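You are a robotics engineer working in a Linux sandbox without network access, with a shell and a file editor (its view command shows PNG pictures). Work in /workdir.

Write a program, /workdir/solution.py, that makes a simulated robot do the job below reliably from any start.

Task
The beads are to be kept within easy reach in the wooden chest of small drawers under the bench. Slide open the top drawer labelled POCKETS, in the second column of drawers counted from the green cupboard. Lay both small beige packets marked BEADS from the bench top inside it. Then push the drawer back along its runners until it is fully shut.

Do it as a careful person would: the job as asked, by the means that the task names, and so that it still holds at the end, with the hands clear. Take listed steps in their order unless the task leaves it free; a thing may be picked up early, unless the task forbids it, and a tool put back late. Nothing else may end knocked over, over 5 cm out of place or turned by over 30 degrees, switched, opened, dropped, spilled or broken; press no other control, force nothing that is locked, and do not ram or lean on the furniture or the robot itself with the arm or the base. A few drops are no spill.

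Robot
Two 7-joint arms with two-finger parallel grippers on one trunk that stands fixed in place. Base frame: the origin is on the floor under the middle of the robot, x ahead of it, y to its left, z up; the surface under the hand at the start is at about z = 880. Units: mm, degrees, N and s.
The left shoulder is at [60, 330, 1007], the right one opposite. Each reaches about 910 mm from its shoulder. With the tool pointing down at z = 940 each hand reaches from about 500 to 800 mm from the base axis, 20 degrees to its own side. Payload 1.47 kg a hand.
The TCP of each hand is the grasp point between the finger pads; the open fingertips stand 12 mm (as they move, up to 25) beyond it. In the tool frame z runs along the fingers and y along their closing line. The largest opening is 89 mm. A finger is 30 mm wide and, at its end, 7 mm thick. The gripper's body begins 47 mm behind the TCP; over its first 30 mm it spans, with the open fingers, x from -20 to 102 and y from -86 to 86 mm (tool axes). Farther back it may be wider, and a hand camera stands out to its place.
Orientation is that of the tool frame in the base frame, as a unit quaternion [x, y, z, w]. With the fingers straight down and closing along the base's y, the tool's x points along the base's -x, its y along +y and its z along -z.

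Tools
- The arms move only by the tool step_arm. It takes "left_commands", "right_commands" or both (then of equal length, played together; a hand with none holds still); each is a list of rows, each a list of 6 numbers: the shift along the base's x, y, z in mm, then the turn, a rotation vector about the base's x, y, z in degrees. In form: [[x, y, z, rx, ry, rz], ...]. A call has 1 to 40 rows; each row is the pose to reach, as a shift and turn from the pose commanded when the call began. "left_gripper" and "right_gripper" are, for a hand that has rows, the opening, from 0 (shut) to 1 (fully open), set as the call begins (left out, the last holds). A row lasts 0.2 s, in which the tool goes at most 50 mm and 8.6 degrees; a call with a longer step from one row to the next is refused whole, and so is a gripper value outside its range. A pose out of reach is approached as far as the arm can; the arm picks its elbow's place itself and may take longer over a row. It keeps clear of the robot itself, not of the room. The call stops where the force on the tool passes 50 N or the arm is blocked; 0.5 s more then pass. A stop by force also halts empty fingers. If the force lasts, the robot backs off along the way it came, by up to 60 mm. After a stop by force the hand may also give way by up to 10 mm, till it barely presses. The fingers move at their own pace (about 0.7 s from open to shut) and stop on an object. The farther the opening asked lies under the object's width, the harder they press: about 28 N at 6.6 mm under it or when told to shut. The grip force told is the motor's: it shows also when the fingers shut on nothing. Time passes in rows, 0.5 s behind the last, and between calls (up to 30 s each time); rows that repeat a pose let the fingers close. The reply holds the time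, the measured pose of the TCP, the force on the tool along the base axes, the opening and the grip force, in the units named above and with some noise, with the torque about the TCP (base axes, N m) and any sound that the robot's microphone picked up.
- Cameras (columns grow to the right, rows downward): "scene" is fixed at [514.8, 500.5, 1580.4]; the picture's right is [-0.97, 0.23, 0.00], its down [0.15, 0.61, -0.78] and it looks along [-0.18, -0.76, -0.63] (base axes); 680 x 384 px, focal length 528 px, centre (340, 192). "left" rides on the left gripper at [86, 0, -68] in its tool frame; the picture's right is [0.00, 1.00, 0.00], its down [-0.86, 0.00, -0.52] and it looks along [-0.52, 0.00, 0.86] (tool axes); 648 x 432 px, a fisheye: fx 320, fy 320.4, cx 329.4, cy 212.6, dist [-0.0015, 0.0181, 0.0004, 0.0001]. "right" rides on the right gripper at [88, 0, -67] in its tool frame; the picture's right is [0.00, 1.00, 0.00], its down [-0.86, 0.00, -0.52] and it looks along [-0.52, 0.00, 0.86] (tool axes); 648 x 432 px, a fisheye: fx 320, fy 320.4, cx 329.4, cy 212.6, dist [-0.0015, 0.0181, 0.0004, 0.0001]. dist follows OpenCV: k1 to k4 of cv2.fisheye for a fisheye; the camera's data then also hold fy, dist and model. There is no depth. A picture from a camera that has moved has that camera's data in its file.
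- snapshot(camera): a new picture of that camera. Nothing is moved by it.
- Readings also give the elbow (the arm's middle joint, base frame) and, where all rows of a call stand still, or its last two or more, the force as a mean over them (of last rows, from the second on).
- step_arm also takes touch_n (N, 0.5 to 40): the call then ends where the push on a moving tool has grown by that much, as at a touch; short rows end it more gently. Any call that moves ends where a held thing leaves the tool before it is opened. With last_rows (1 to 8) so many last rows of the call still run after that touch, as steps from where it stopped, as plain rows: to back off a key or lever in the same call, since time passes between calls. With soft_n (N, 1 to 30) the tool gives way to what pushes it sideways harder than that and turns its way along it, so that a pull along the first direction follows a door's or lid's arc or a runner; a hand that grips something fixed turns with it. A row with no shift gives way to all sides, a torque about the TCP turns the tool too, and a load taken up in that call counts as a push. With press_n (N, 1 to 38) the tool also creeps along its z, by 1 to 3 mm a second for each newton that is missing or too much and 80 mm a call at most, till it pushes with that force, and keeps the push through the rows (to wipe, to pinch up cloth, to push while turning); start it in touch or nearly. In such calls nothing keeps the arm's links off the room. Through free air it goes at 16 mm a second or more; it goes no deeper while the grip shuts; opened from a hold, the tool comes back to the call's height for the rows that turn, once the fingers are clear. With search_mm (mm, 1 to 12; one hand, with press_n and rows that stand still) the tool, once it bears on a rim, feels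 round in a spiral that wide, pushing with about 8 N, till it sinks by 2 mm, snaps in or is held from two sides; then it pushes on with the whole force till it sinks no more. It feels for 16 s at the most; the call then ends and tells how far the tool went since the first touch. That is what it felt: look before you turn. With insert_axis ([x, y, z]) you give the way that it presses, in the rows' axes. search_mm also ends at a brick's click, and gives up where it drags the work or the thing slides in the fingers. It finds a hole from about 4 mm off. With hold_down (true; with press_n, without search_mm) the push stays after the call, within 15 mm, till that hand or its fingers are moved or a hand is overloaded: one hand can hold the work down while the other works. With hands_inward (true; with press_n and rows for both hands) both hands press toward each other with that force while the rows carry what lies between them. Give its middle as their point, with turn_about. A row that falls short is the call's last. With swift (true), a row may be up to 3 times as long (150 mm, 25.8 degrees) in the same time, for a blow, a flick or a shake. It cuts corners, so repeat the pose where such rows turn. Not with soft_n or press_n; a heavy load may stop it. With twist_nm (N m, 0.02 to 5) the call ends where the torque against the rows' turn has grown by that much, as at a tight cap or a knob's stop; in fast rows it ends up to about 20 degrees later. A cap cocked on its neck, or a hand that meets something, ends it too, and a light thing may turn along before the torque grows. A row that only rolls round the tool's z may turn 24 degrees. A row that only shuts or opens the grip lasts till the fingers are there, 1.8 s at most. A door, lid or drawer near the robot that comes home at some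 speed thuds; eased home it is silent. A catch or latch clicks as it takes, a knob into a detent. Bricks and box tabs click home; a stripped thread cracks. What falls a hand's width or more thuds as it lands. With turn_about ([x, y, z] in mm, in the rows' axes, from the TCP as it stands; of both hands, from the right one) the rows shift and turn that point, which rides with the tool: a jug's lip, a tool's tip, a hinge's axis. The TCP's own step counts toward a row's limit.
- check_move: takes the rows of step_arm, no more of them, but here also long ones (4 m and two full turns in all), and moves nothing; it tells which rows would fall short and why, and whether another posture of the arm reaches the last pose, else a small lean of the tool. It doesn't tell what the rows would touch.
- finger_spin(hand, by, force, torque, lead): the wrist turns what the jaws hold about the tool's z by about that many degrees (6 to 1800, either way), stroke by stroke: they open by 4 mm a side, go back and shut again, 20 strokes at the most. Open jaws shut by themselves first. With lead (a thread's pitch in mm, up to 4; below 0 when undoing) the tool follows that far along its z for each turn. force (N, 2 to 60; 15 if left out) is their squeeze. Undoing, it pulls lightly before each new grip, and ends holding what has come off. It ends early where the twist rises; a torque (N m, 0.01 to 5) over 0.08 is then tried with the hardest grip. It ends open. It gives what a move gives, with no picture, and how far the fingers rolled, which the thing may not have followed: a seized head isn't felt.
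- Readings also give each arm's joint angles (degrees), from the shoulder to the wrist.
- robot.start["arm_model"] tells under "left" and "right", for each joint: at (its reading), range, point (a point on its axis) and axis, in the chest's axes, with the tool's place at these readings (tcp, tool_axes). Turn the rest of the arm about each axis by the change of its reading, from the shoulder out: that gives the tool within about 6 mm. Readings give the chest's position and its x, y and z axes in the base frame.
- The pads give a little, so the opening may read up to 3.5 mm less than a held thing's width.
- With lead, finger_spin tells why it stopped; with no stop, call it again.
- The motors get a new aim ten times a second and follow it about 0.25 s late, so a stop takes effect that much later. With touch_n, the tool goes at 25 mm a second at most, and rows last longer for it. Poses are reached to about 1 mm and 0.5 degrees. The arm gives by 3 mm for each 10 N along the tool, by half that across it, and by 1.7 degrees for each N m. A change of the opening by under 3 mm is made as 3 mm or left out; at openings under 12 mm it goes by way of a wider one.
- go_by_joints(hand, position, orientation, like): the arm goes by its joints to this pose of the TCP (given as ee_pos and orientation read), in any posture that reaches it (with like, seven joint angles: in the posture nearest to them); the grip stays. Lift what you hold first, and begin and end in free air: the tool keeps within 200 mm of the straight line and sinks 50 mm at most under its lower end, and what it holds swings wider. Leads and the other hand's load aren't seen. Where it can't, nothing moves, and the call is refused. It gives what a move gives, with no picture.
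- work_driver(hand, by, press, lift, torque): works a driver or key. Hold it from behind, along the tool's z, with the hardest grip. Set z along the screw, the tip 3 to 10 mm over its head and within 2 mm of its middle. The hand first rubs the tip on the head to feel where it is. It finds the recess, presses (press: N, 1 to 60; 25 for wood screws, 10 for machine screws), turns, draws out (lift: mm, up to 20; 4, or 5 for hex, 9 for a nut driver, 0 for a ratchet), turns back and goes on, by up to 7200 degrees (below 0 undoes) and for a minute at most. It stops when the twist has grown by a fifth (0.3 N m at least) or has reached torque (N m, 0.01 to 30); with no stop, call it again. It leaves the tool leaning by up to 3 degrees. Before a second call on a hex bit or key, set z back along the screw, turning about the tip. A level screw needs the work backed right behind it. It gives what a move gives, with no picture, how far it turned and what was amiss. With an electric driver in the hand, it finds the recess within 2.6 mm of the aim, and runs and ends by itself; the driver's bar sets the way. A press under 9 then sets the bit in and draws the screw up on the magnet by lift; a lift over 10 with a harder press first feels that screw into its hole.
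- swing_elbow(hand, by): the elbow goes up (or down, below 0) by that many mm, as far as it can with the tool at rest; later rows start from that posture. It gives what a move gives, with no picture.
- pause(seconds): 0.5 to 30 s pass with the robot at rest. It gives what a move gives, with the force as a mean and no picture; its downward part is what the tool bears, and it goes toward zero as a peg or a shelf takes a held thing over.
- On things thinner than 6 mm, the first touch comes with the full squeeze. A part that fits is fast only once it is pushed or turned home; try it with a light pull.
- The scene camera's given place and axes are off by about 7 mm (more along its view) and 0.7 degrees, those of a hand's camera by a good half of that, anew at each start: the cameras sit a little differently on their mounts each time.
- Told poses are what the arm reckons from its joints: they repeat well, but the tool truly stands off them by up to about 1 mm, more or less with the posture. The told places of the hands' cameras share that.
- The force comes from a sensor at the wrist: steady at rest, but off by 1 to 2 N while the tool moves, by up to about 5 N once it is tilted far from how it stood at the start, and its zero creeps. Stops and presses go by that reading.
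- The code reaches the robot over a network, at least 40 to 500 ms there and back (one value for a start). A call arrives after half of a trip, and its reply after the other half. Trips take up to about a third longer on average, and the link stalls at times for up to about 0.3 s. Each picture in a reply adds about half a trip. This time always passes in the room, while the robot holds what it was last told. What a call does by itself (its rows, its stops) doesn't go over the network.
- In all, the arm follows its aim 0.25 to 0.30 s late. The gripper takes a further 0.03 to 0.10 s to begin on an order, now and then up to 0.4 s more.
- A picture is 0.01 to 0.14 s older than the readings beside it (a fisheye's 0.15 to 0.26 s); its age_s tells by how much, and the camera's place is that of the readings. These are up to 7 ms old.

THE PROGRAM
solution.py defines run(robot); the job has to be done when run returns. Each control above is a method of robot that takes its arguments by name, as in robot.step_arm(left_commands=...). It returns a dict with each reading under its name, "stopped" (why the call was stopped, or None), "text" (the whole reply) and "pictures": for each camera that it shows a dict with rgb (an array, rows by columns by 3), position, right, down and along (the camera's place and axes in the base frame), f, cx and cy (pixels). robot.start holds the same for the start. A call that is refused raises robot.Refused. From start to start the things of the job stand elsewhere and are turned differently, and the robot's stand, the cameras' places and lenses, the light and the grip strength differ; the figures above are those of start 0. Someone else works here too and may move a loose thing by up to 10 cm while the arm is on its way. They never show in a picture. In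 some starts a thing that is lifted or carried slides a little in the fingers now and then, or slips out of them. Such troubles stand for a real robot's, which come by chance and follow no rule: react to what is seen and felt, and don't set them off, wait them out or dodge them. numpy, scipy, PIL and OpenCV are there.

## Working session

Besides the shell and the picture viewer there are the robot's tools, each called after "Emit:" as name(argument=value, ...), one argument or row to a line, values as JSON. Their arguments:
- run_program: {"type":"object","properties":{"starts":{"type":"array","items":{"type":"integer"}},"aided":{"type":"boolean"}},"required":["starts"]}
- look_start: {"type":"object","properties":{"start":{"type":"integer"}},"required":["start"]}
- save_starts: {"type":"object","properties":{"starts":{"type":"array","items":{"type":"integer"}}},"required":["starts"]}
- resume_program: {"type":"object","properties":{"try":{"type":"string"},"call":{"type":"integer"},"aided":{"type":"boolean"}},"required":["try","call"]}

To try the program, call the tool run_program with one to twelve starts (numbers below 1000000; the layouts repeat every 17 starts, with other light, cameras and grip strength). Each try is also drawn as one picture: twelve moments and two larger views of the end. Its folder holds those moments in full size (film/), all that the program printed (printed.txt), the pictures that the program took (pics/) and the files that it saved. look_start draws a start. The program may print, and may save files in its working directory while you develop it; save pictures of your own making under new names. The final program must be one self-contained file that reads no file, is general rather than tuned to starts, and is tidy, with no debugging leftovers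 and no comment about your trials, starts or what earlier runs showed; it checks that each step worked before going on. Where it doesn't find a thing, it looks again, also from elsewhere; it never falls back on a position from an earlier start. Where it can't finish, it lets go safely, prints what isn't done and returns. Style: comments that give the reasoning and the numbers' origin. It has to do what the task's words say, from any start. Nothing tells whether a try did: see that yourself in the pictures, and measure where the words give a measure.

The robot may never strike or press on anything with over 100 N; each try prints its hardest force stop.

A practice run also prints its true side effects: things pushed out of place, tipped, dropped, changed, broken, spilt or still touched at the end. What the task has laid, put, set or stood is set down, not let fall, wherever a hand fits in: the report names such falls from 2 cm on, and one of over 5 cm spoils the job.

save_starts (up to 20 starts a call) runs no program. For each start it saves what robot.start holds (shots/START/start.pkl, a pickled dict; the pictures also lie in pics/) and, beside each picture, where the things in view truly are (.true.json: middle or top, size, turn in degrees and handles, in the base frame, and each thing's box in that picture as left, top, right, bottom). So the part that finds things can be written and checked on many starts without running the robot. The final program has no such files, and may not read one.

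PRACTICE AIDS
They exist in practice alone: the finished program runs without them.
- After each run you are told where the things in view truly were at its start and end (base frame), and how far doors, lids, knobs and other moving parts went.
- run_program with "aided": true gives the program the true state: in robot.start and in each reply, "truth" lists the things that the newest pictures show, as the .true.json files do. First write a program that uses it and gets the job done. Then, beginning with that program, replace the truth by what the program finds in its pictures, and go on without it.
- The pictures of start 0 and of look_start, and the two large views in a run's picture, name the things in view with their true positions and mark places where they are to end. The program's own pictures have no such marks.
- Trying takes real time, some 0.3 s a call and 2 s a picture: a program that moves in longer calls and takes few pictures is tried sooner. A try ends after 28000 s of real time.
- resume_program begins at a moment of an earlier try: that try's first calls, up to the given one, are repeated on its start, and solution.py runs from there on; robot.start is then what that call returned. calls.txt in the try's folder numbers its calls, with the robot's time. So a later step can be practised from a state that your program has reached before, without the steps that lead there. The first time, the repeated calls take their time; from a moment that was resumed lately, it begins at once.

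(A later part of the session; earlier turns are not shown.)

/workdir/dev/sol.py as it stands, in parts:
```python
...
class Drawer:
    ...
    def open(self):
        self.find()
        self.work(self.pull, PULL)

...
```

Emit:
run_program(
  starts=[213,214,215,216,217,218,219,220],
)

```text
start 213: the program ran to its end; ended at 248 s after 104 calls; force stops 0; side effects: none; picture: runs/032_start213/film.png
truly, at the start (base frame, mm): pockets drawer middle [755.0, 219.0, 732.0], slid to 0.0 (shut 0.0, open 328.0); sealed beads packet middle [569.0, -20.0, 889.0], turned 168.0 degrees; sealed beads packet middle [661.0, 188.0, 889.0], turned 16.0 degrees; heat press power key middle [750.0, 70.0, 967.0], slid to -0.0 (shut 0.0, open 3.0); stiff felt sleeve middle [640.0, -230.0, 882.0], turned -90.0 degrees; transfer film middle [640.0, 590.0, 880.0], turned -90.0 degrees; heat press heat dial middle [850.0, 70.0, 975.0], turned to 60.0 degrees (shut 0.0, open 120.0); transfer film middle [640.0, 690.0, 880.0], turned -90.0 degrees
truly, at the end (base frame, mm): pockets drawer middle [755.0, 219.0, 732.0], slid to 0.0 (shut 0.0, open 328.0); sealed beads packet middle [706.0, 271.0, 708.0], turned 90.0 degrees; sealed beads packet middle [707.0, 170.0, 708.0], turned -90.0 degrees; transfer film middle [640.0, 690.0, 880.0], turned -90.0 degrees; transfer film middle [640.0, 590.0, 880.0], turned -90.0 degrees; dusty loafer middle [640.0, -780.0, 922.0], turned 180.0 degrees
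truly, parts that move: pockets drawer slides from 0 (shut) to 328 (open) mm: 0 at the start, 0 to 268.2 on the way, 0 at the end; heat press power key slides from 0 (shut) to 3 (open) mm: -0 at the start, -0 to -0 on the way, -0 at the end; heat press heat dial turns from 0 (shut) to 120 (open) degrees: 60 at the start, 60 to 60 on the way, 60 at the end; wax drawer slides from 0 (shut) to 328 (open) mm: 0 at the start, 0 to 0 on the way, 0 at the end; collars drawer slides from 0 (shut) to 328 (open) mm: 0 at the start, 0 to 0 on the way, 0 at the end; hooks drawer slides from 0 (shut) to 328 (open) mm: 0 at the start, 0 to 0 on the way, 0 at the end; polish drawer slides from 0 (shut) to 328 (open) mm: 0 at the start, 0 to 0 on the way, 0 at the end; chalk drawer slides from 0 (shut) to 328 (open) mm: 0 at the start, 0 to 0 on the way, 0 at the end
Done: both packets lie in the POCKETS drawer, and it was felt to be shut.

start 214: the program ran to its end; ended at 212 s after 100 calls; force stops 0; side effects: none; picture: runs/032_start214/film.png
truly, at the start (base frame, mm): pockets drawer middle [755.0, 119.0, 732.0], slid to 0.0 (shut 0.0, open 328.0); sealed beads packet middle [577.0, -17.0, 889.0], turned -65.0 degrees; sealed beads packet middle [701.0, -179.0, 889.0], turned -173.0 degrees; stiff felt sleeve middle [640.0, -330.0, 882.0], turned -90.0 degrees; heat press power key middle [750.0, -30.0, 967.0], slid to -0.0 (shut 0.0, open 3.0)
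truly, at the end (base frame, mm): pockets drawer middle [755.0, 119.0, 732.0], slid to -0.0 (shut 0.0, open 328.0); sealed beads packet middle [709.0, 168.0, 708.0], turned -90.0 degrees; sealed beads packet middle [708.0, 71.0, 708.0], turned -90.0 degrees; transfer film middle [640.0, 590.0, 880.0], turned -90.0 degrees
truly, parts that move: pockets drawer slides from 0 (shut) to 328 (open) mm: 0 at the start, 0 to 269.7 on the way, -0 at the end; heat press power key slides from 0 (shut) to 3 (open) mm: -0 at the start, -0 to -0 on the way, -0 at the end; heat press heat dial turns from 0 (shut) to 120 (open) degrees: 60 at the start, 60 to 60 on the way, 60 at the end; collars drawer slides from 0 (shut) to 328 (open) mm: 0 at the start, 0 to 0 on the way, 0 at the end; wax drawer slides from 0 (shut) to 328 (open) mm: 0 at the start, 0 to 0 on the way, 0 at the end; hooks drawer slides from 0 (shut) to 328 (open) mm: 0 at the start, 0 to 0 on the way, 0 at the end; polish drawer slides from 0 (shut) to 328 (open) mm: 0 at the start, 0 to 0 on the way, 0 at the end; chalk drawer slides from 0 (shut) to 328 (open) mm: 0 at the start, 0 to 0 on the way, 0 at the end
Done: both packets lie in the POCKETS drawer, and it was felt to be shut.

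start 215: the program ran to its end; ended at 200 s after 96 calls; force stops 0; side effects: none; picture: runs/032_start215/film.png
truly, at the start (base frame, mm): pockets drawer middle [618.0, -450.0, 732.0], slid to 0.0 (shut 0.0, open 328.0); sealed beads packet middle [360.0, -445.0, 889.0], turned 74.0 degrees; sealed beads packet middle [287.0, -520.0, 889.0], turned 129.0 degrees; heat press power key middle [509.0, -552.0, 967.0], slid to -0.0 (shut 0.0, open 3.0); stiff felt sleeve middle [219.0, -686.0, 882.0], turned -135.0 degrees; heat press heat dial middle [580.0, -622.0, 975.0], turned to 60.0 degrees (shut 0.0, open 120.0)
truly, at the end (base frame, mm): pockets drawer middle [618.0, -450.0, 732.0], slid to 0.0 (shut 0.0, open 328.0); stiff felt sleeve middle [219.0, -686.0, 882.0], turned -135.0 degrees; heat press power key middle [509.0, -552.0, 967.0], slid to -0.0 (shut 0.0, open 3.0); stiff felt sleeve middle [64.0, -841.0, 882.0], turned -135.0 degrees; heat press heat dial middle [580.0, -622.0, 975.0], turned to 60.0 degrees (shut 0.0, open 120.0); wax drawer middle [434.0, -634.0, 732.0], slid to 0.0 (shut 0.0, open 328.0)
truly, parts that move: pockets drawer slides from 0 (shut) to 328 (open) mm: 0 at the start, 0 to 268.1 on the way, 0 at the end; heat press power key slides from 0 (shut) to 3 (open) mm: -0 at the start, -0 to -0 on the way, -0 at the end; heat press heat dial turns from 0 (shut) to 120 (open) degrees: 60 at the start, 60 to 60 on the way, 60 at the end; wax drawer slides from 0 (shut) to 328 (open) mm: 0 at the start, 0 to 0 on the way, 0 at the end; collars drawer slides from 0 (shut) to 328 (open) mm: 0 at the start, 0 to 0 on the way, 0 at the end; hooks drawer slides from 0 (shut) to 328 (open) mm: 0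 at the start, 0 to 0 on the way, 0 at the end; polish drawer slides from 0 (shut) to 328 (open) mm: 0 at the start, 0 to 0 on the way, 0 at the end; chalk drawer slides from 0 (shut) to 328 (open) mm: 0 at the start, 0 to 0 on the way, 0 at the end
Done: both packets lie in the POCKETS drawer, and it was felt to be shut.

start 216: the program ran to its end; ended at 220 s after 97 calls; force stops 0; side effects: none; picture: runs/032_start216/film.png
truly, at the start (base frame, mm): pockets drawer middle [618.0, -450.0, 732.0], slid to 0.0 (shut 0.0, open 328.0); sealed beads packet middle [513.0, -298.0, 889.0], turned 49.0 degrees; sealed beads packet middle [352.0, -501.0, 889.0], turned 36.0 degrees; heat press power key middle [509.0, -552.0, 967.0], slid to -0.0 (shut 0.0, open 3.0); heat press heat dial middle [580.0, -622.0, 975.0], turned to 60.0 degrees (shut 0.0, open 120.0); stiff felt sleeve middle [219.0, -686.0, 882.0], turned -135.0 degrees; heat press platen middle [756.0, -502.0, 1139.0], turned to 0.0 degrees (shut 42.0, open 0.0); wax drawer middle [434.0, -634.0, 732.0], slid to 0.0 (shut 0.0, open 328.0)
truly, at the end (base frame, mm): pockets drawer middle [618.0, -450.0, 732.0], slid to 0.0 (shut 0.0, open 328.0); stiff felt sleeve middle [219.0, -686.0, 882.0], turned -135.0 degrees; heat press power key middle [509.0, -552.0, 967.0], slid to -0.0 (shut 0.0, open 3.0); stiff felt sleeve middle [64.0, -841.0, 882.0], turned -135.0 degrees; heat press heat dial middle [580.0, -622.0, 975.0], turned to 60.0 degrees (shut 0.0, open 120.0); wax drawer middle [434.0, -634.0, 732.0], slid to 0.0 (shut 0.0, open 328.0)
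truly, parts that move: pockets drawer slides from 0 (shut) to 328 (open) mm: 0 at the start, 0 to 268.8 on the way, 0 at the end; heat press power key slides from 0 (shut) to 3 (open) mm: -0 at the start, -0 to -0 on the way, -0 at the end; heat press heat dial turns from 0 (shut) to 120 (open) degrees: 60 at the start, 60 to 60 on the way, 60 at the end; heat press platen turns from 42 (shut) to 0 (open) degrees: 0 at the start, 0 to 0 on the way, 0 at the end; wax drawer slides from 0 (shut) to 328 (open) mm: 0 at the start, 0 to 0 on the way, 0 at the end; collars drawer slides from 0 (shut) to 328 (open) mm: 0 at the start, 0 to 0 on the way, 0 at the end; hooks drawer slides from 0 (shut) to 328 (open) mm: 0 at the start, 0 to 0 on the way, 0 at the end; chalk drawer slides from 0 (shut) to 328 (open) mm: 0 at the start, 0 to 0 on the way, 0 at the end
Done: both packets lie in the POCKETS drawer, and it was felt to be shut.

start 217: the program ran to its end; ended at 229 s after 105 calls; force stops 0; side effects: none; picture: runs/032_start217/film.png
truly, at the start (base frame, mm): pockets drawer middle [866.0, -132.0, 732.0], slid to 0.0 (shut 0.0, open 328.0); sealed beads packet middle [726.0, -1.0, 889.0], turned -159.0 degrees; sealed beads packet middle [631.0, -173.0, 889.0], turned -66.0 degrees; stiff felt sleeve middle [467.0, -368.0, 882.0], turned -135.0 degrees; heat press power key middle [757.0, -233.0, 967.0], slid to -0.0 (shut 0.0, open 3.0)
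truly, at the end (base frame, mm): pockets drawer middle [866.0, -132.0, 732.0], slid to 0.0 (shut 0.0, open 328.0); stiff felt sleeve middle [311.0, -523.0, 882.0], turned -135.0 degrees; dusty loafer middle [78.0, -757.0, 922.0], turned 135.0 degrees; shoe buffer power key middle [275.0, -897.0, 908.0], slid to -0.0 (shut 0.0, open 3.0); stiff felt sleeve middle [467.0, -368.0, 882.0], turned -135.0 degrees
truly, parts that move: pockets drawer slides from 0 (shut) to 328 (open) mm: 0 at the start, 0 to 269.7 on the way, 0 at the end; heat press power key slides from 0 (shut) to 3 (open) mm: -0 at the start, -0 to -0 on the way, -0 at the end; collars drawer slides from 0 (shut) to 328 (open) mm: 0 at the start, 0 to 0 on the way, 0 at the end; hooks drawer slides from 0 (shut) to 328 (open) mm: 0 at the start, 0 to 0 on the way, 0 at the end; wax drawer slides from 0 (shut) to 328 (open) mm: 0 at the start, 0 to 0 on the way, 0 at the end; chalk drawer slides from 0 (shut) to 328 (open) mm: 0 at the start, 0 to 0 on the way, 0 at the end; polish drawer slides from 0 (shut) to 328 (open) mm: 0 at the start, 0 to 0 on the way, 0 at the end; cuffs drawer slides from 0 (shut) to 328 (open) mm: 0 at the start, 0 to 0 on the way, 0 at the end
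Done: both packets lie in the POCKETS drawer, and it was felt to be shut.

start 218: the program ran to its end; ended at 297 s after 141 calls; force stops 0; side effects: none; picture: runs/032_start218/film.png
truly, at the start (base frame, mm): pockets drawer middle [755.0, 169.0, 732.0], slid to 0.0 (shut 0.0, open 328.0); sealed beads packet middle [746.0, -173.0, 889.0], turned 86.0 degrees; sealed beads packet middle [624.0, -59.0, 889.0], turned -153.0 degrees; stiff felt sleeve middle [640.0, -280.0, 882.0], turned -90.0 degrees; heat press power key middle [750.0, 20.0, 967.0], slid to -0.0 (shut 0.0, open 3.0)
truly, at the end (base frame, mm): pockets drawer middle [755.0, 169.0, 732.0], slid to 0.0 (shut 0.0, open 328.0); sealed beads packet middle [706.0, 123.0, 708.0], turned 90.0 degrees; sealed beads packet middle [708.0, 223.0, 708.0], turned -90.0 degrees; transfer film middle [640.0, 640.0, 880.0], turned -90.0 degrees; transfer film middle [640.0, 540.0, 880.0], turned -90.0 degrees
truly, parts that move: pockets drawer slides from 0 (shut) to 328 (open) mm: 0 at the start, 0 to 267 on the way, 0 at the end; heat press power key slides from 0 (shut) to 3 (open) mm: -0 at the start, -0 to -0 on the way, -0 at the end; heat press heat dial turns from 0 (shut) to 120 (open) degrees: 60 at the start, 60 to 60 on the way, 60 at the end; collars drawer slides from 0 (shut) to 328 (open) mm: 0 at the start, 0 to 0 on the way, 0 at the end; wax drawer slides from 0 (shut) to 328 (open) mm: 0 at the start, 0 to 0 on the way, 0 at the end; hooks drawer slides from 0 (shut) to 328 (open) mm: 0 at the start, 0 to 0 on the way, 0 at the end; chalk drawer slides from 0 (shut) to 328 (open) mm: 0 at the start, 0 to 0 on the way, 0 at the end; polish drawer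 slides from 0 (shut) to 328 (open) mm: 0 at the start, 0 to 0 on the way, 0 at the end
A packet slipped out of the fingers; it is looked for anew.
Done: both packets lie in the POCKETS drawer, and it was felt to be shut.

start 219: the program ran to its end; ended at 257 s after 105 calls; force stops 0; side effects: none; picture: runs/032_start219/film.png
truly, at the start (base frame, mm): pockets drawer middle [705.0, 119.0, 732.0], slid to 0.0 (shut 0.0, open 328.0); sealed beads packet middle [572.0, -16.0, 889.0], turned -150.0 degrees; sealed beads packet middle [682.0, -184.0, 889.0], turned -108.0 degrees; stiff felt sleeve middle [590.0, -330.0, 882.0], turned -90.0 degrees; heat press power key middle [700.0, -30.0, 967.0], slid to -0.0 (shut 0.0, open 3.0); heat press platen middle [840.0, 180.0, 1139.0], turned to 0.0 degrees (shut 42.0, open 0.0); transfer film middle [590.0, 490.0, 880.0], turned -90.0 degrees
truly, at the end (base frame, mm): pockets drawer middle [705.0, 119.0, 732.0], slid to 0.0 (shut 0.0, open 328.0); sealed beads packet middle [659.0, 168.0, 708.0], turned -90.0 degrees; sealed beads packet middle [658.0, 68.0, 708.0], turned 90.0 degrees; transfer film middle [590.0, 590.0, 880.0], turned -90.0 degrees; stiff felt sleeve middle [590.0, -550.0, 882.0], turned -90.0 degrees; transfer film middle [590.0, 490.0, 880.0], turned -90.0 degrees; leather cuff tab middle [600.0, 850.0, 881.0], turned -90.0 degrees
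truly, parts that move: pockets drawer slides from 0 (shut) to 328 (open) mm: 0 at the start, 0 to 269.1 on the way, 0 at the end; heat press power key slides from 0 (shut) to 3 (open) mm: -0 at the start, -0 to -0 on the way, -0 at the end; heat press platen turns from 42 (shut) to 0 (open) degrees: 0 at the start, 0 to 0 on the way, 0 at the end; heat press heat dial turns from 0 (shut) to 120 (open) degrees: 60 at the start, 60 to 60 on the way, 60 at the end; collars drawer slides from 0 (shut) to 328 (open) mm: 0 at the start, 0 to 0 on the way, 0 at the end; wax drawer slides from 0 (shut) to 328 (open) mm: 0 at the start, 0 to 0 on the way, 0 at the end; hooks drawer slides from 0 (shut) to 328 (open) mm: 0 at the start, 0 to 0 on the way, 0 at the end; polish drawer slides from 0 (shut) to 328 (open) mm: 0 at the start, 0 to 0 on the way, 0 at the end
Done: both packets lie in the POCKETS drawer, and it was felt to be shut.

start 220: the program ran to its end; ended at 226 s after 100 calls; force stops 0; side effects: none; picture: runs/032_start220/film.png
truly, at the start (base frame, mm): pockets drawer middle [755.0, 169.0, 732.0], slid to 0.0 (shut 0.0, open 328.0); sealed beads packet middle [604.0, 163.0, 889.0], turned -101.0 degrees; sealed beads packet middle [594.0, -111.0, 889.0], turned 69.0 degrees; stiff felt sleeve middle [640.0, -280.0, 882.0], turned -90.0 degrees; heat press power key middle [750.0, 20.0, 967.0], slid to -0.0 (shut 0.0, open 3.0); transfer film middle [640.0, 540.0, 880.0], turned -90.0 degrees
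truly, at the end (base frame, mm): pockets drawer middle [755.0, 169.0, 732.0], slid to 0.0 (shut 0.0, open 328.0); sealed beads packet middle [707.0, 220.0, 708.0], turned -90.0 degrees; sealed beads packet middle [708.0, 121.0, 708.0], turned 90.0 degrees; transfer film middle [640.0, 640.0, 880.0], turned -90.0 degrees; transfer film middle [640.0, 540.0, 880.0], turned -90.0 degrees
truly, parts that move: pockets drawer slides from 0 (shut) to 328 (open) mm: 0 at the start, 0 to 269.1 on the way, 0 at the end; heat press power key slides from 0 (shut) to 3 (open) mm: -0 at the start, -0 to -0 on the way, -0 at the end; heat press heat dial turns from 0 (shut) to 120 (open) degrees: 60 at the start, 60 to 60 on the way, 60 at the end; collars drawer slides from 0 (shut) to 328 (open) mm: 0 at the start, 0 to 0 on the way, 0 at the end; wax drawer slides from 0 (shut) to 328 (open) mm: 0 at the start, 0 to 0 on the way, 0 at the end; hooks drawer slides from 0 (shut) to 328 (open) mm: 0 at the start, 0 to 0 on the way, 0 at the end; chalk drawer slides from 0 (shut) to 328 (open) mm: 0 at the start, 0 to 0 on the way, 0 at the end; polish drawer slides from 0 (shut) to 328 (open) mm: 0 at the start, 0 to 0 on the way, 0 at the end
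Done: both packets lie in the POCKETS drawer, and it was felt to be shut.
```

```bash
cd /workdir/dev && cat endsheet.py; python3 endsheet.py 032; ls ../runs/032_start218 ../runs/032_start218/film; cut -c1-220 ../runs/032_start218/calls.txt | sed -n 30,141p
```

```text
"""For each try: the last look into the drawer, and the last moment of the film."""
import sys,glob,re,numpy as np,cv2,lib
from PIL import Image
ims=[]
for d in sorted(sum([glob.glob('../runs/%s_start*'%r) for r in sys.argv[1:]],[])):
    s=int(d.split('start')[-1]);H,u,v=lib.frame(s%17);H=H*[1,1,0]
    best=None
    for f in sorted(glob.glob(d+'/pics/*_[lr]*.png'))[2:]:
        p=lib.loadpic(f);c=p['position']-H
        if c[2]>1050 and -260<c@u<-40 and abs(c@v)<130 and p['along'][2]<-0.9: best=p
    a=lib.rectify(best,H+[0,0,717]-20*u+150*v,-v*1.5,-u*1.5,200,180) if best is not None else np.zeros((180,200,3),np.uint8)
    b=cv2.resize(np.array(Image.open(sorted(glob.glob(d+'/film/*.png'))[-1]).convert('RGB')),(320,180),interpolation=cv2.INTER_AREA)
    im=np.hstack([a,b]).copy();cv2.putText(im,str(s),(3,16),0,.55,(255,0,255),2);ims.append(im)
lib.sheet(ims,min(3,len(ims)) if len(ims)!=4 else 2,'/tmp/s.png')
../runs/032_start218:
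calls.txt
film
film.png
pics
printed.txt
solution.py

../runs/032_start218/film:
00_0s.png
01_24s.png
02_47s.png
03_72s.png
04_88s.png
05_106s.png
06_120s.png
07_144s.png
08_176s.png
09_211s.png
10_253s.png
11_297s.png
30 78.6 s snapshot
31 80.9 s step_arm
32 82.2 s pause
33 82.5 s snapshot
34 85.0 s step_arm
35 85.6 s check_move
36 86.8 s step_arm
37 88.0 s pause
38 88.3 s snapshot
39 90.3 s step_arm
40 91.6 s pause
41 91.9 s snapshot
42 93.7 s step_arm
43 96.7 s step_arm
44 98.3 s step_arm
45 99.9 s step_arm
46 101.6 s step_arm
47 102.9 s pause
48 104.5 s step_arm
49 105.5 s step_arm
50 106.8 s step_arm
51 107.0 s check_move
52 112.0 s step_arm
53 113.7 s step_arm
54 115.0 s pause
55 115.3 s snapshot
56 116.2 s check_move
57 120.0 s step_arm
58 121.0 s go_by_joints
59 121.4 s check_move
60 125.8 s step_arm
61 127.0 s pause
62 127.3 s snapshot
63 129.3 s step_arm
64 130.6 s pause
65 130.9 s snapshot
66 132.7 s step_arm
67 135.7 s step_arm
68 137.6 s step_arm
69 139.2 s step_arm
70 141.5 s step_arm
71 144.4 s step_arm
72 146.4 s step_arm
73 148.7 s step_arm
74 150.4 s step_arm
75 154.5 s step_arm
76 156.1 s step_arm
77 159.2 s step_arm
78 160.5 s step_arm
79 160.8 s check_move
80 164.7 s step_arm
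81 166.0 s pause
82 166.3 s snapshot
83 167.3 s check_move
84 169.5 s step_arm
85 170.8 s pause
86 171.1 s snapshot
87 173.2 s check_move
88 176.2 s step_arm
89 177.5 s pause
90 177.8 s snapshot
91 180.4 s check_move
92 185.4 s step_arm
93 187.8 s go_by_joints
94 188.1 s check_move
95 193.2 s step_arm
96 195.8 s step_arm
97 197.1 s pause
98 197.4 s snapshot
99 200.0 s step_arm
100 201.3 s pause
101 201.6 s snapshot
102 203.5 s step_arm
103 206.5 s step_arm
104 208.1 s step_arm
105 209.8 s step_arm
106 210.9 s step_arm
107 213.5 s step_arm
108 215.7 s step_arm
109 218.0 s step_arm
110 219.8 s step_arm
111 224.9 s step_arm
112 226.6 s step_arm
113 229.6 s step_arm
114 230.8 s step_arm
115 231.1 s check_move
116 234.9 s step_arm
117 236.1 s pause
118 236.4 s snapshot
119 237.7 s check_move
120 241.3 s step_arm
121 242.3 s go_by_joints
122 248.1 s step_arm
123 250.0 s step_arm
124 253.2 s step_arm
125 254.5 s pause
126 254.8 s snapshot
127 256.4 s step_arm
128 258.8 s step_arm
129 260.6 s step_arm
130 265.6 s step_arm
131 272.1 s step_arm
132 273.3 s step_arm
133 275.1 s step_arm
134 276.3 s step_arm
135 281.5 s step_arm
136 284.3 s step_arm
137 286.5 s step_arm
138 288.2 s go_by_joints
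139 288.5 s check_move
140 293.9 s step_arm
141 296.7 s go_by_joints
```

```bash
cd /workdir; cut -c1-220 runs/031_start208/calls.txt | sed -n 30,126p; ls runs/031_start208/pics runs/032_start218/pics
```

```text
30 69.4 s snapshot
31 71.0 s step_arm
32 72.1 s pause
33 72.2 s snapshot
34 73.7 s step_arm
35 76.5 s step_arm
36 77.9 s step_arm
37 79.3 s step_arm
38 80.8 s step_arm
39 81.9 s pause
40 83.3 s step_arm
41 84.1 s step_arm
42 85.1 s step_arm
43 85.1 s check_move
44 87.5 s step_arm
45 88.5 s pause
46 88.6 s snapshot
47 89.4 s check_move
48 92.6 s step_arm
49 93.6 s pause
50 93.7 s snapshot
51 95.2 s step_arm
52 95.7 s check_move
53 96.5 s step_arm
54 97.6 s pause
55 97.7 s snapshot
56 99.3 s step_arm
57 100.4 s pause
58 100.5 s snapshot
59 102.0 s step_arm
60 104.8 s step_arm
61 106.2 s step_arm
62 107.6 s step_arm
63 108.6 s step_arm
64 113.4 s step_arm
65 114.2 s step_arm
66 116.2 s step_arm
67 118.2 s step_arm
68 119.8 s step_arm
69 124.3 s step_arm
70 125.7 s step_arm
71 128.5 s step_arm
72 129.5 s step_arm
73 129.6 s check_move
74 132.8 s step_arm
75 133.9 s pause
76 133.9 s snapshot
77 134.7 s check_move
78 137.1 s step_arm
79 138.1 s pause
80 138.2 s snapshot
81 140.9 s check_move
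82 143.0 s step_arm
83 144.0 s pause
84 144.1 s snapshot
85 146.0 s step_arm
86 147.0 s pause
87 147.1 s snapshot
88 149.4 s step_arm
89 152.2 s step_arm
90 153.6 s step_arm
91 155.0 s step_arm
92 155.8 s step_arm
93 158.2 s step_arm
94 159.8 s step_arm
95 161.8 s step_arm
96 163.4 s step_arm
97 167.8 s step_arm
98 169.2 s step_arm
99 172.0 s step_arm
100 173.0 s step_arm
101 173.1 s check_move
102 176.7 s step_arm
103 177.8 s pause
104 177.8 s snapshot
105 178.9 s check_move
106 182.6 s step_arm
107 184.9 s go_by_joints
108 189.6 s step_arm
109 193.0 s step_arm
110 194.0 s pause
111 194.1 s snapshot
112 195.3 s step_arm
113 197.5 s step_arm
114 199.1 s step_arm
115 203.9 s step_arm
116 210.1 s step_arm
117 211.1 s step_arm
118 212.5 s step_arm
119 213.5 s step_arm
120 218.5 s step_arm
121 221.1 s step_arm
122 223.1 s step_arm
123 224.6 s go_by_joints
124 224.6 s check_move
125 229.0 s step_arm
126 230.4 s go_by_joints
runs/031_start208/pics:
000_left.json
000_left.png
000_right.json
000_right.png
000_scene.json
000_scene.png
016_right.json
016_right.png
040_left.json
040_left.png
043_left.json
043_left.png
059_left.json
059_left.png
064_left.json
064_left.png
070_left.json
070_left.png
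073_left.json
073_left.png
095_left.json
095_left.png
100_left.json
100_left.png
104_left.json
104_left.png
108_left.json
108_left.png
128_left.json
128_left.png
137_right.json
137_right.png

runs/032_start218/pics:
000_left.json
000_left.png
000_right.json
000_right.png
000_scene.json
000_scene.png
016_right.json
016_right.png
040_left.json
040_left.png
044_left.json
044_left.png
050_left.json
050_left.png
053_left.json
053_left.png
071_left.json
071_left.png
080_right.json
080_right.png
083_right.json
083_right.png
104_right.json
104_right.png
108_right.json
108_right.png
113_right.json
113_right.png
122_left.json
122_left.png
126_left.json
126_left.png
145_left.json
145_left.png
155_right.json
155_right.png
```

View /tmp/s.png

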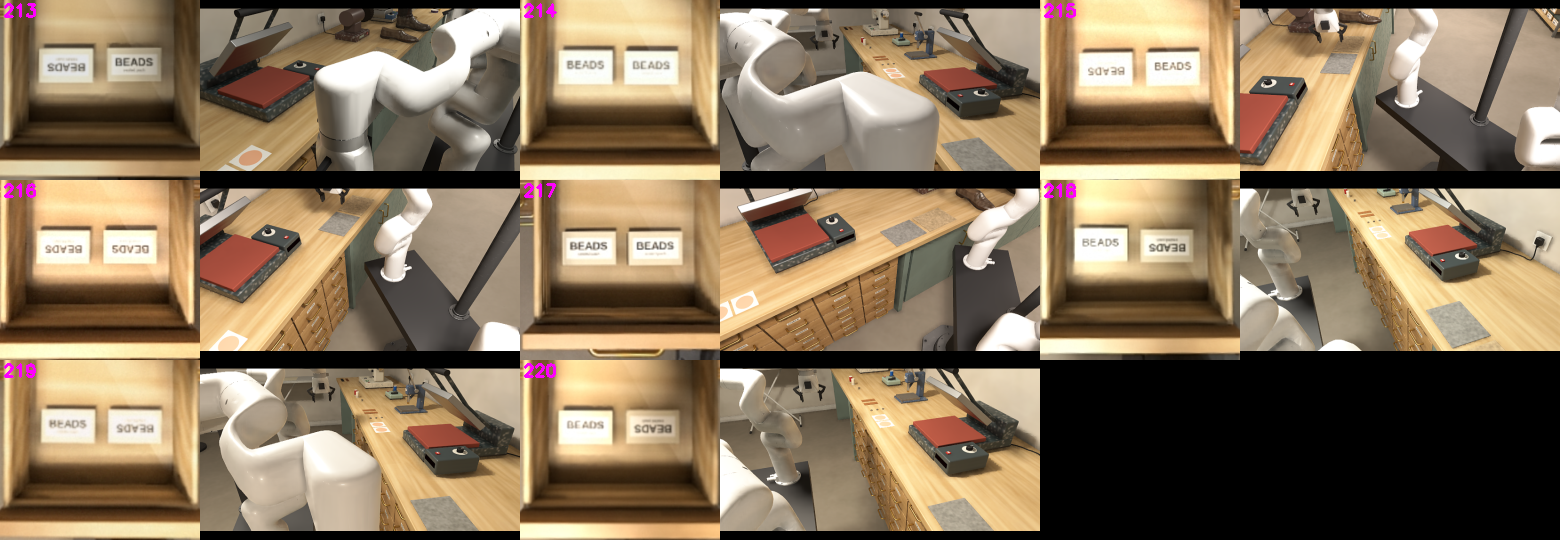

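View /workdir/runs/032_start218/film.png

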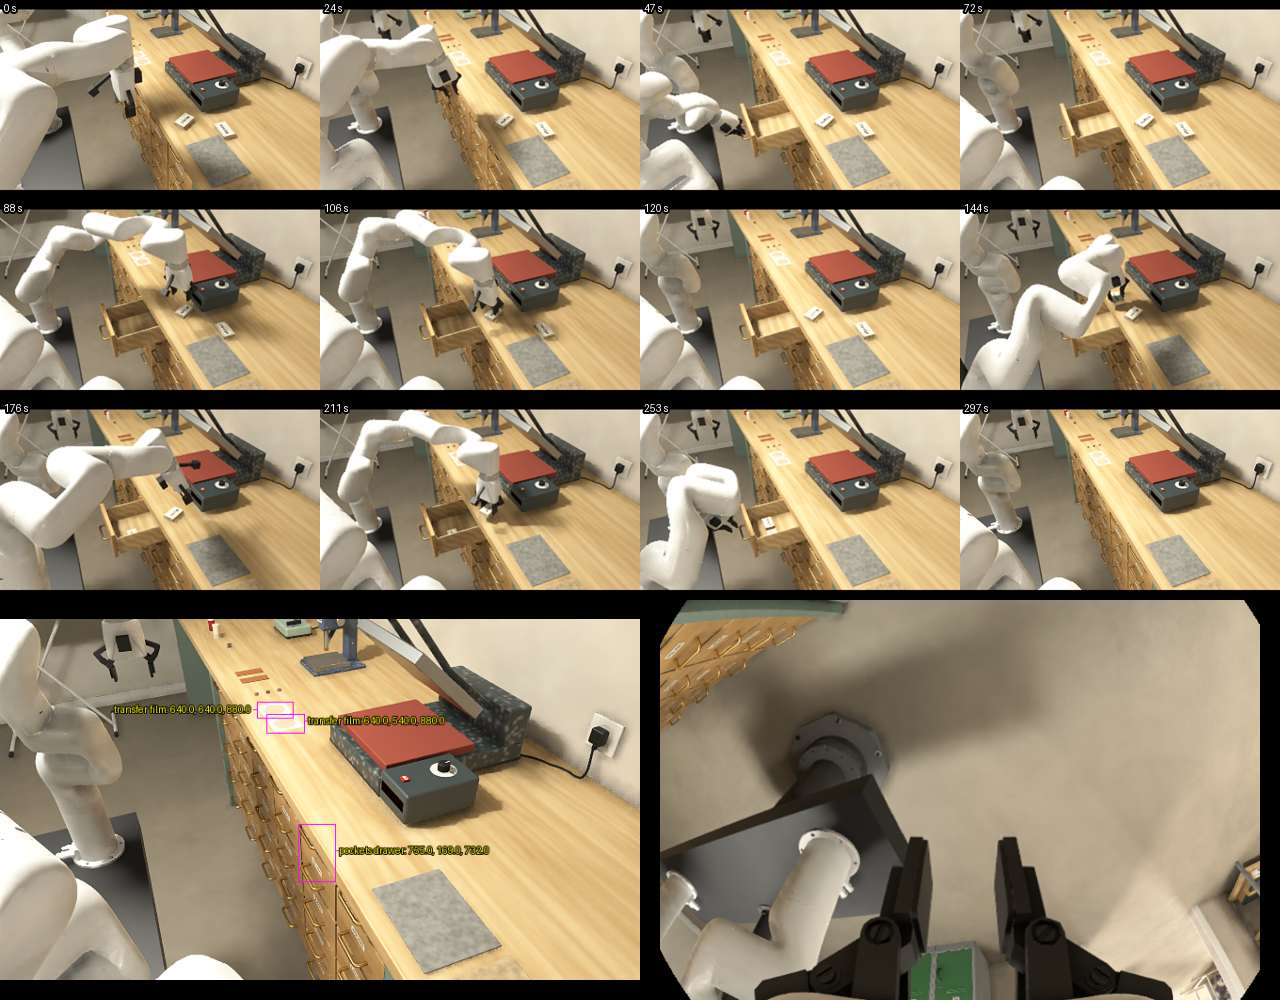

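```bash
cd /workdir; python3 - <<'E'
from PIL import Image, ImageDraw
def sheet(d,names,out):
    W,H=486,324
    im=Image.new('RGB',(W*3,H*((len(names)+2)//3)))
    for i,n in enumerate(names):
        a=Image.open(f'{d}/pics/{n}.png').convert('RGB').resize((W,H))
        ImageDraw.Draw(a).text((5,5),n,fill=(255,0,255))
        im.paste(a,(i%3*W,i//3*H))
    im.save(out)
sheet('runs/031_start208',['040_left','043_left','059_left','064_left','070_left','073_left','095_left','108_left','128_left'],'/tmp/a208.png')
sheet('runs/032_start218',['050_left','053_left','071_left','080_right','083_right','104_right','122_left','126_left','145_left'],'/tmp/a218.png')
E
```

```text
(no output)
```

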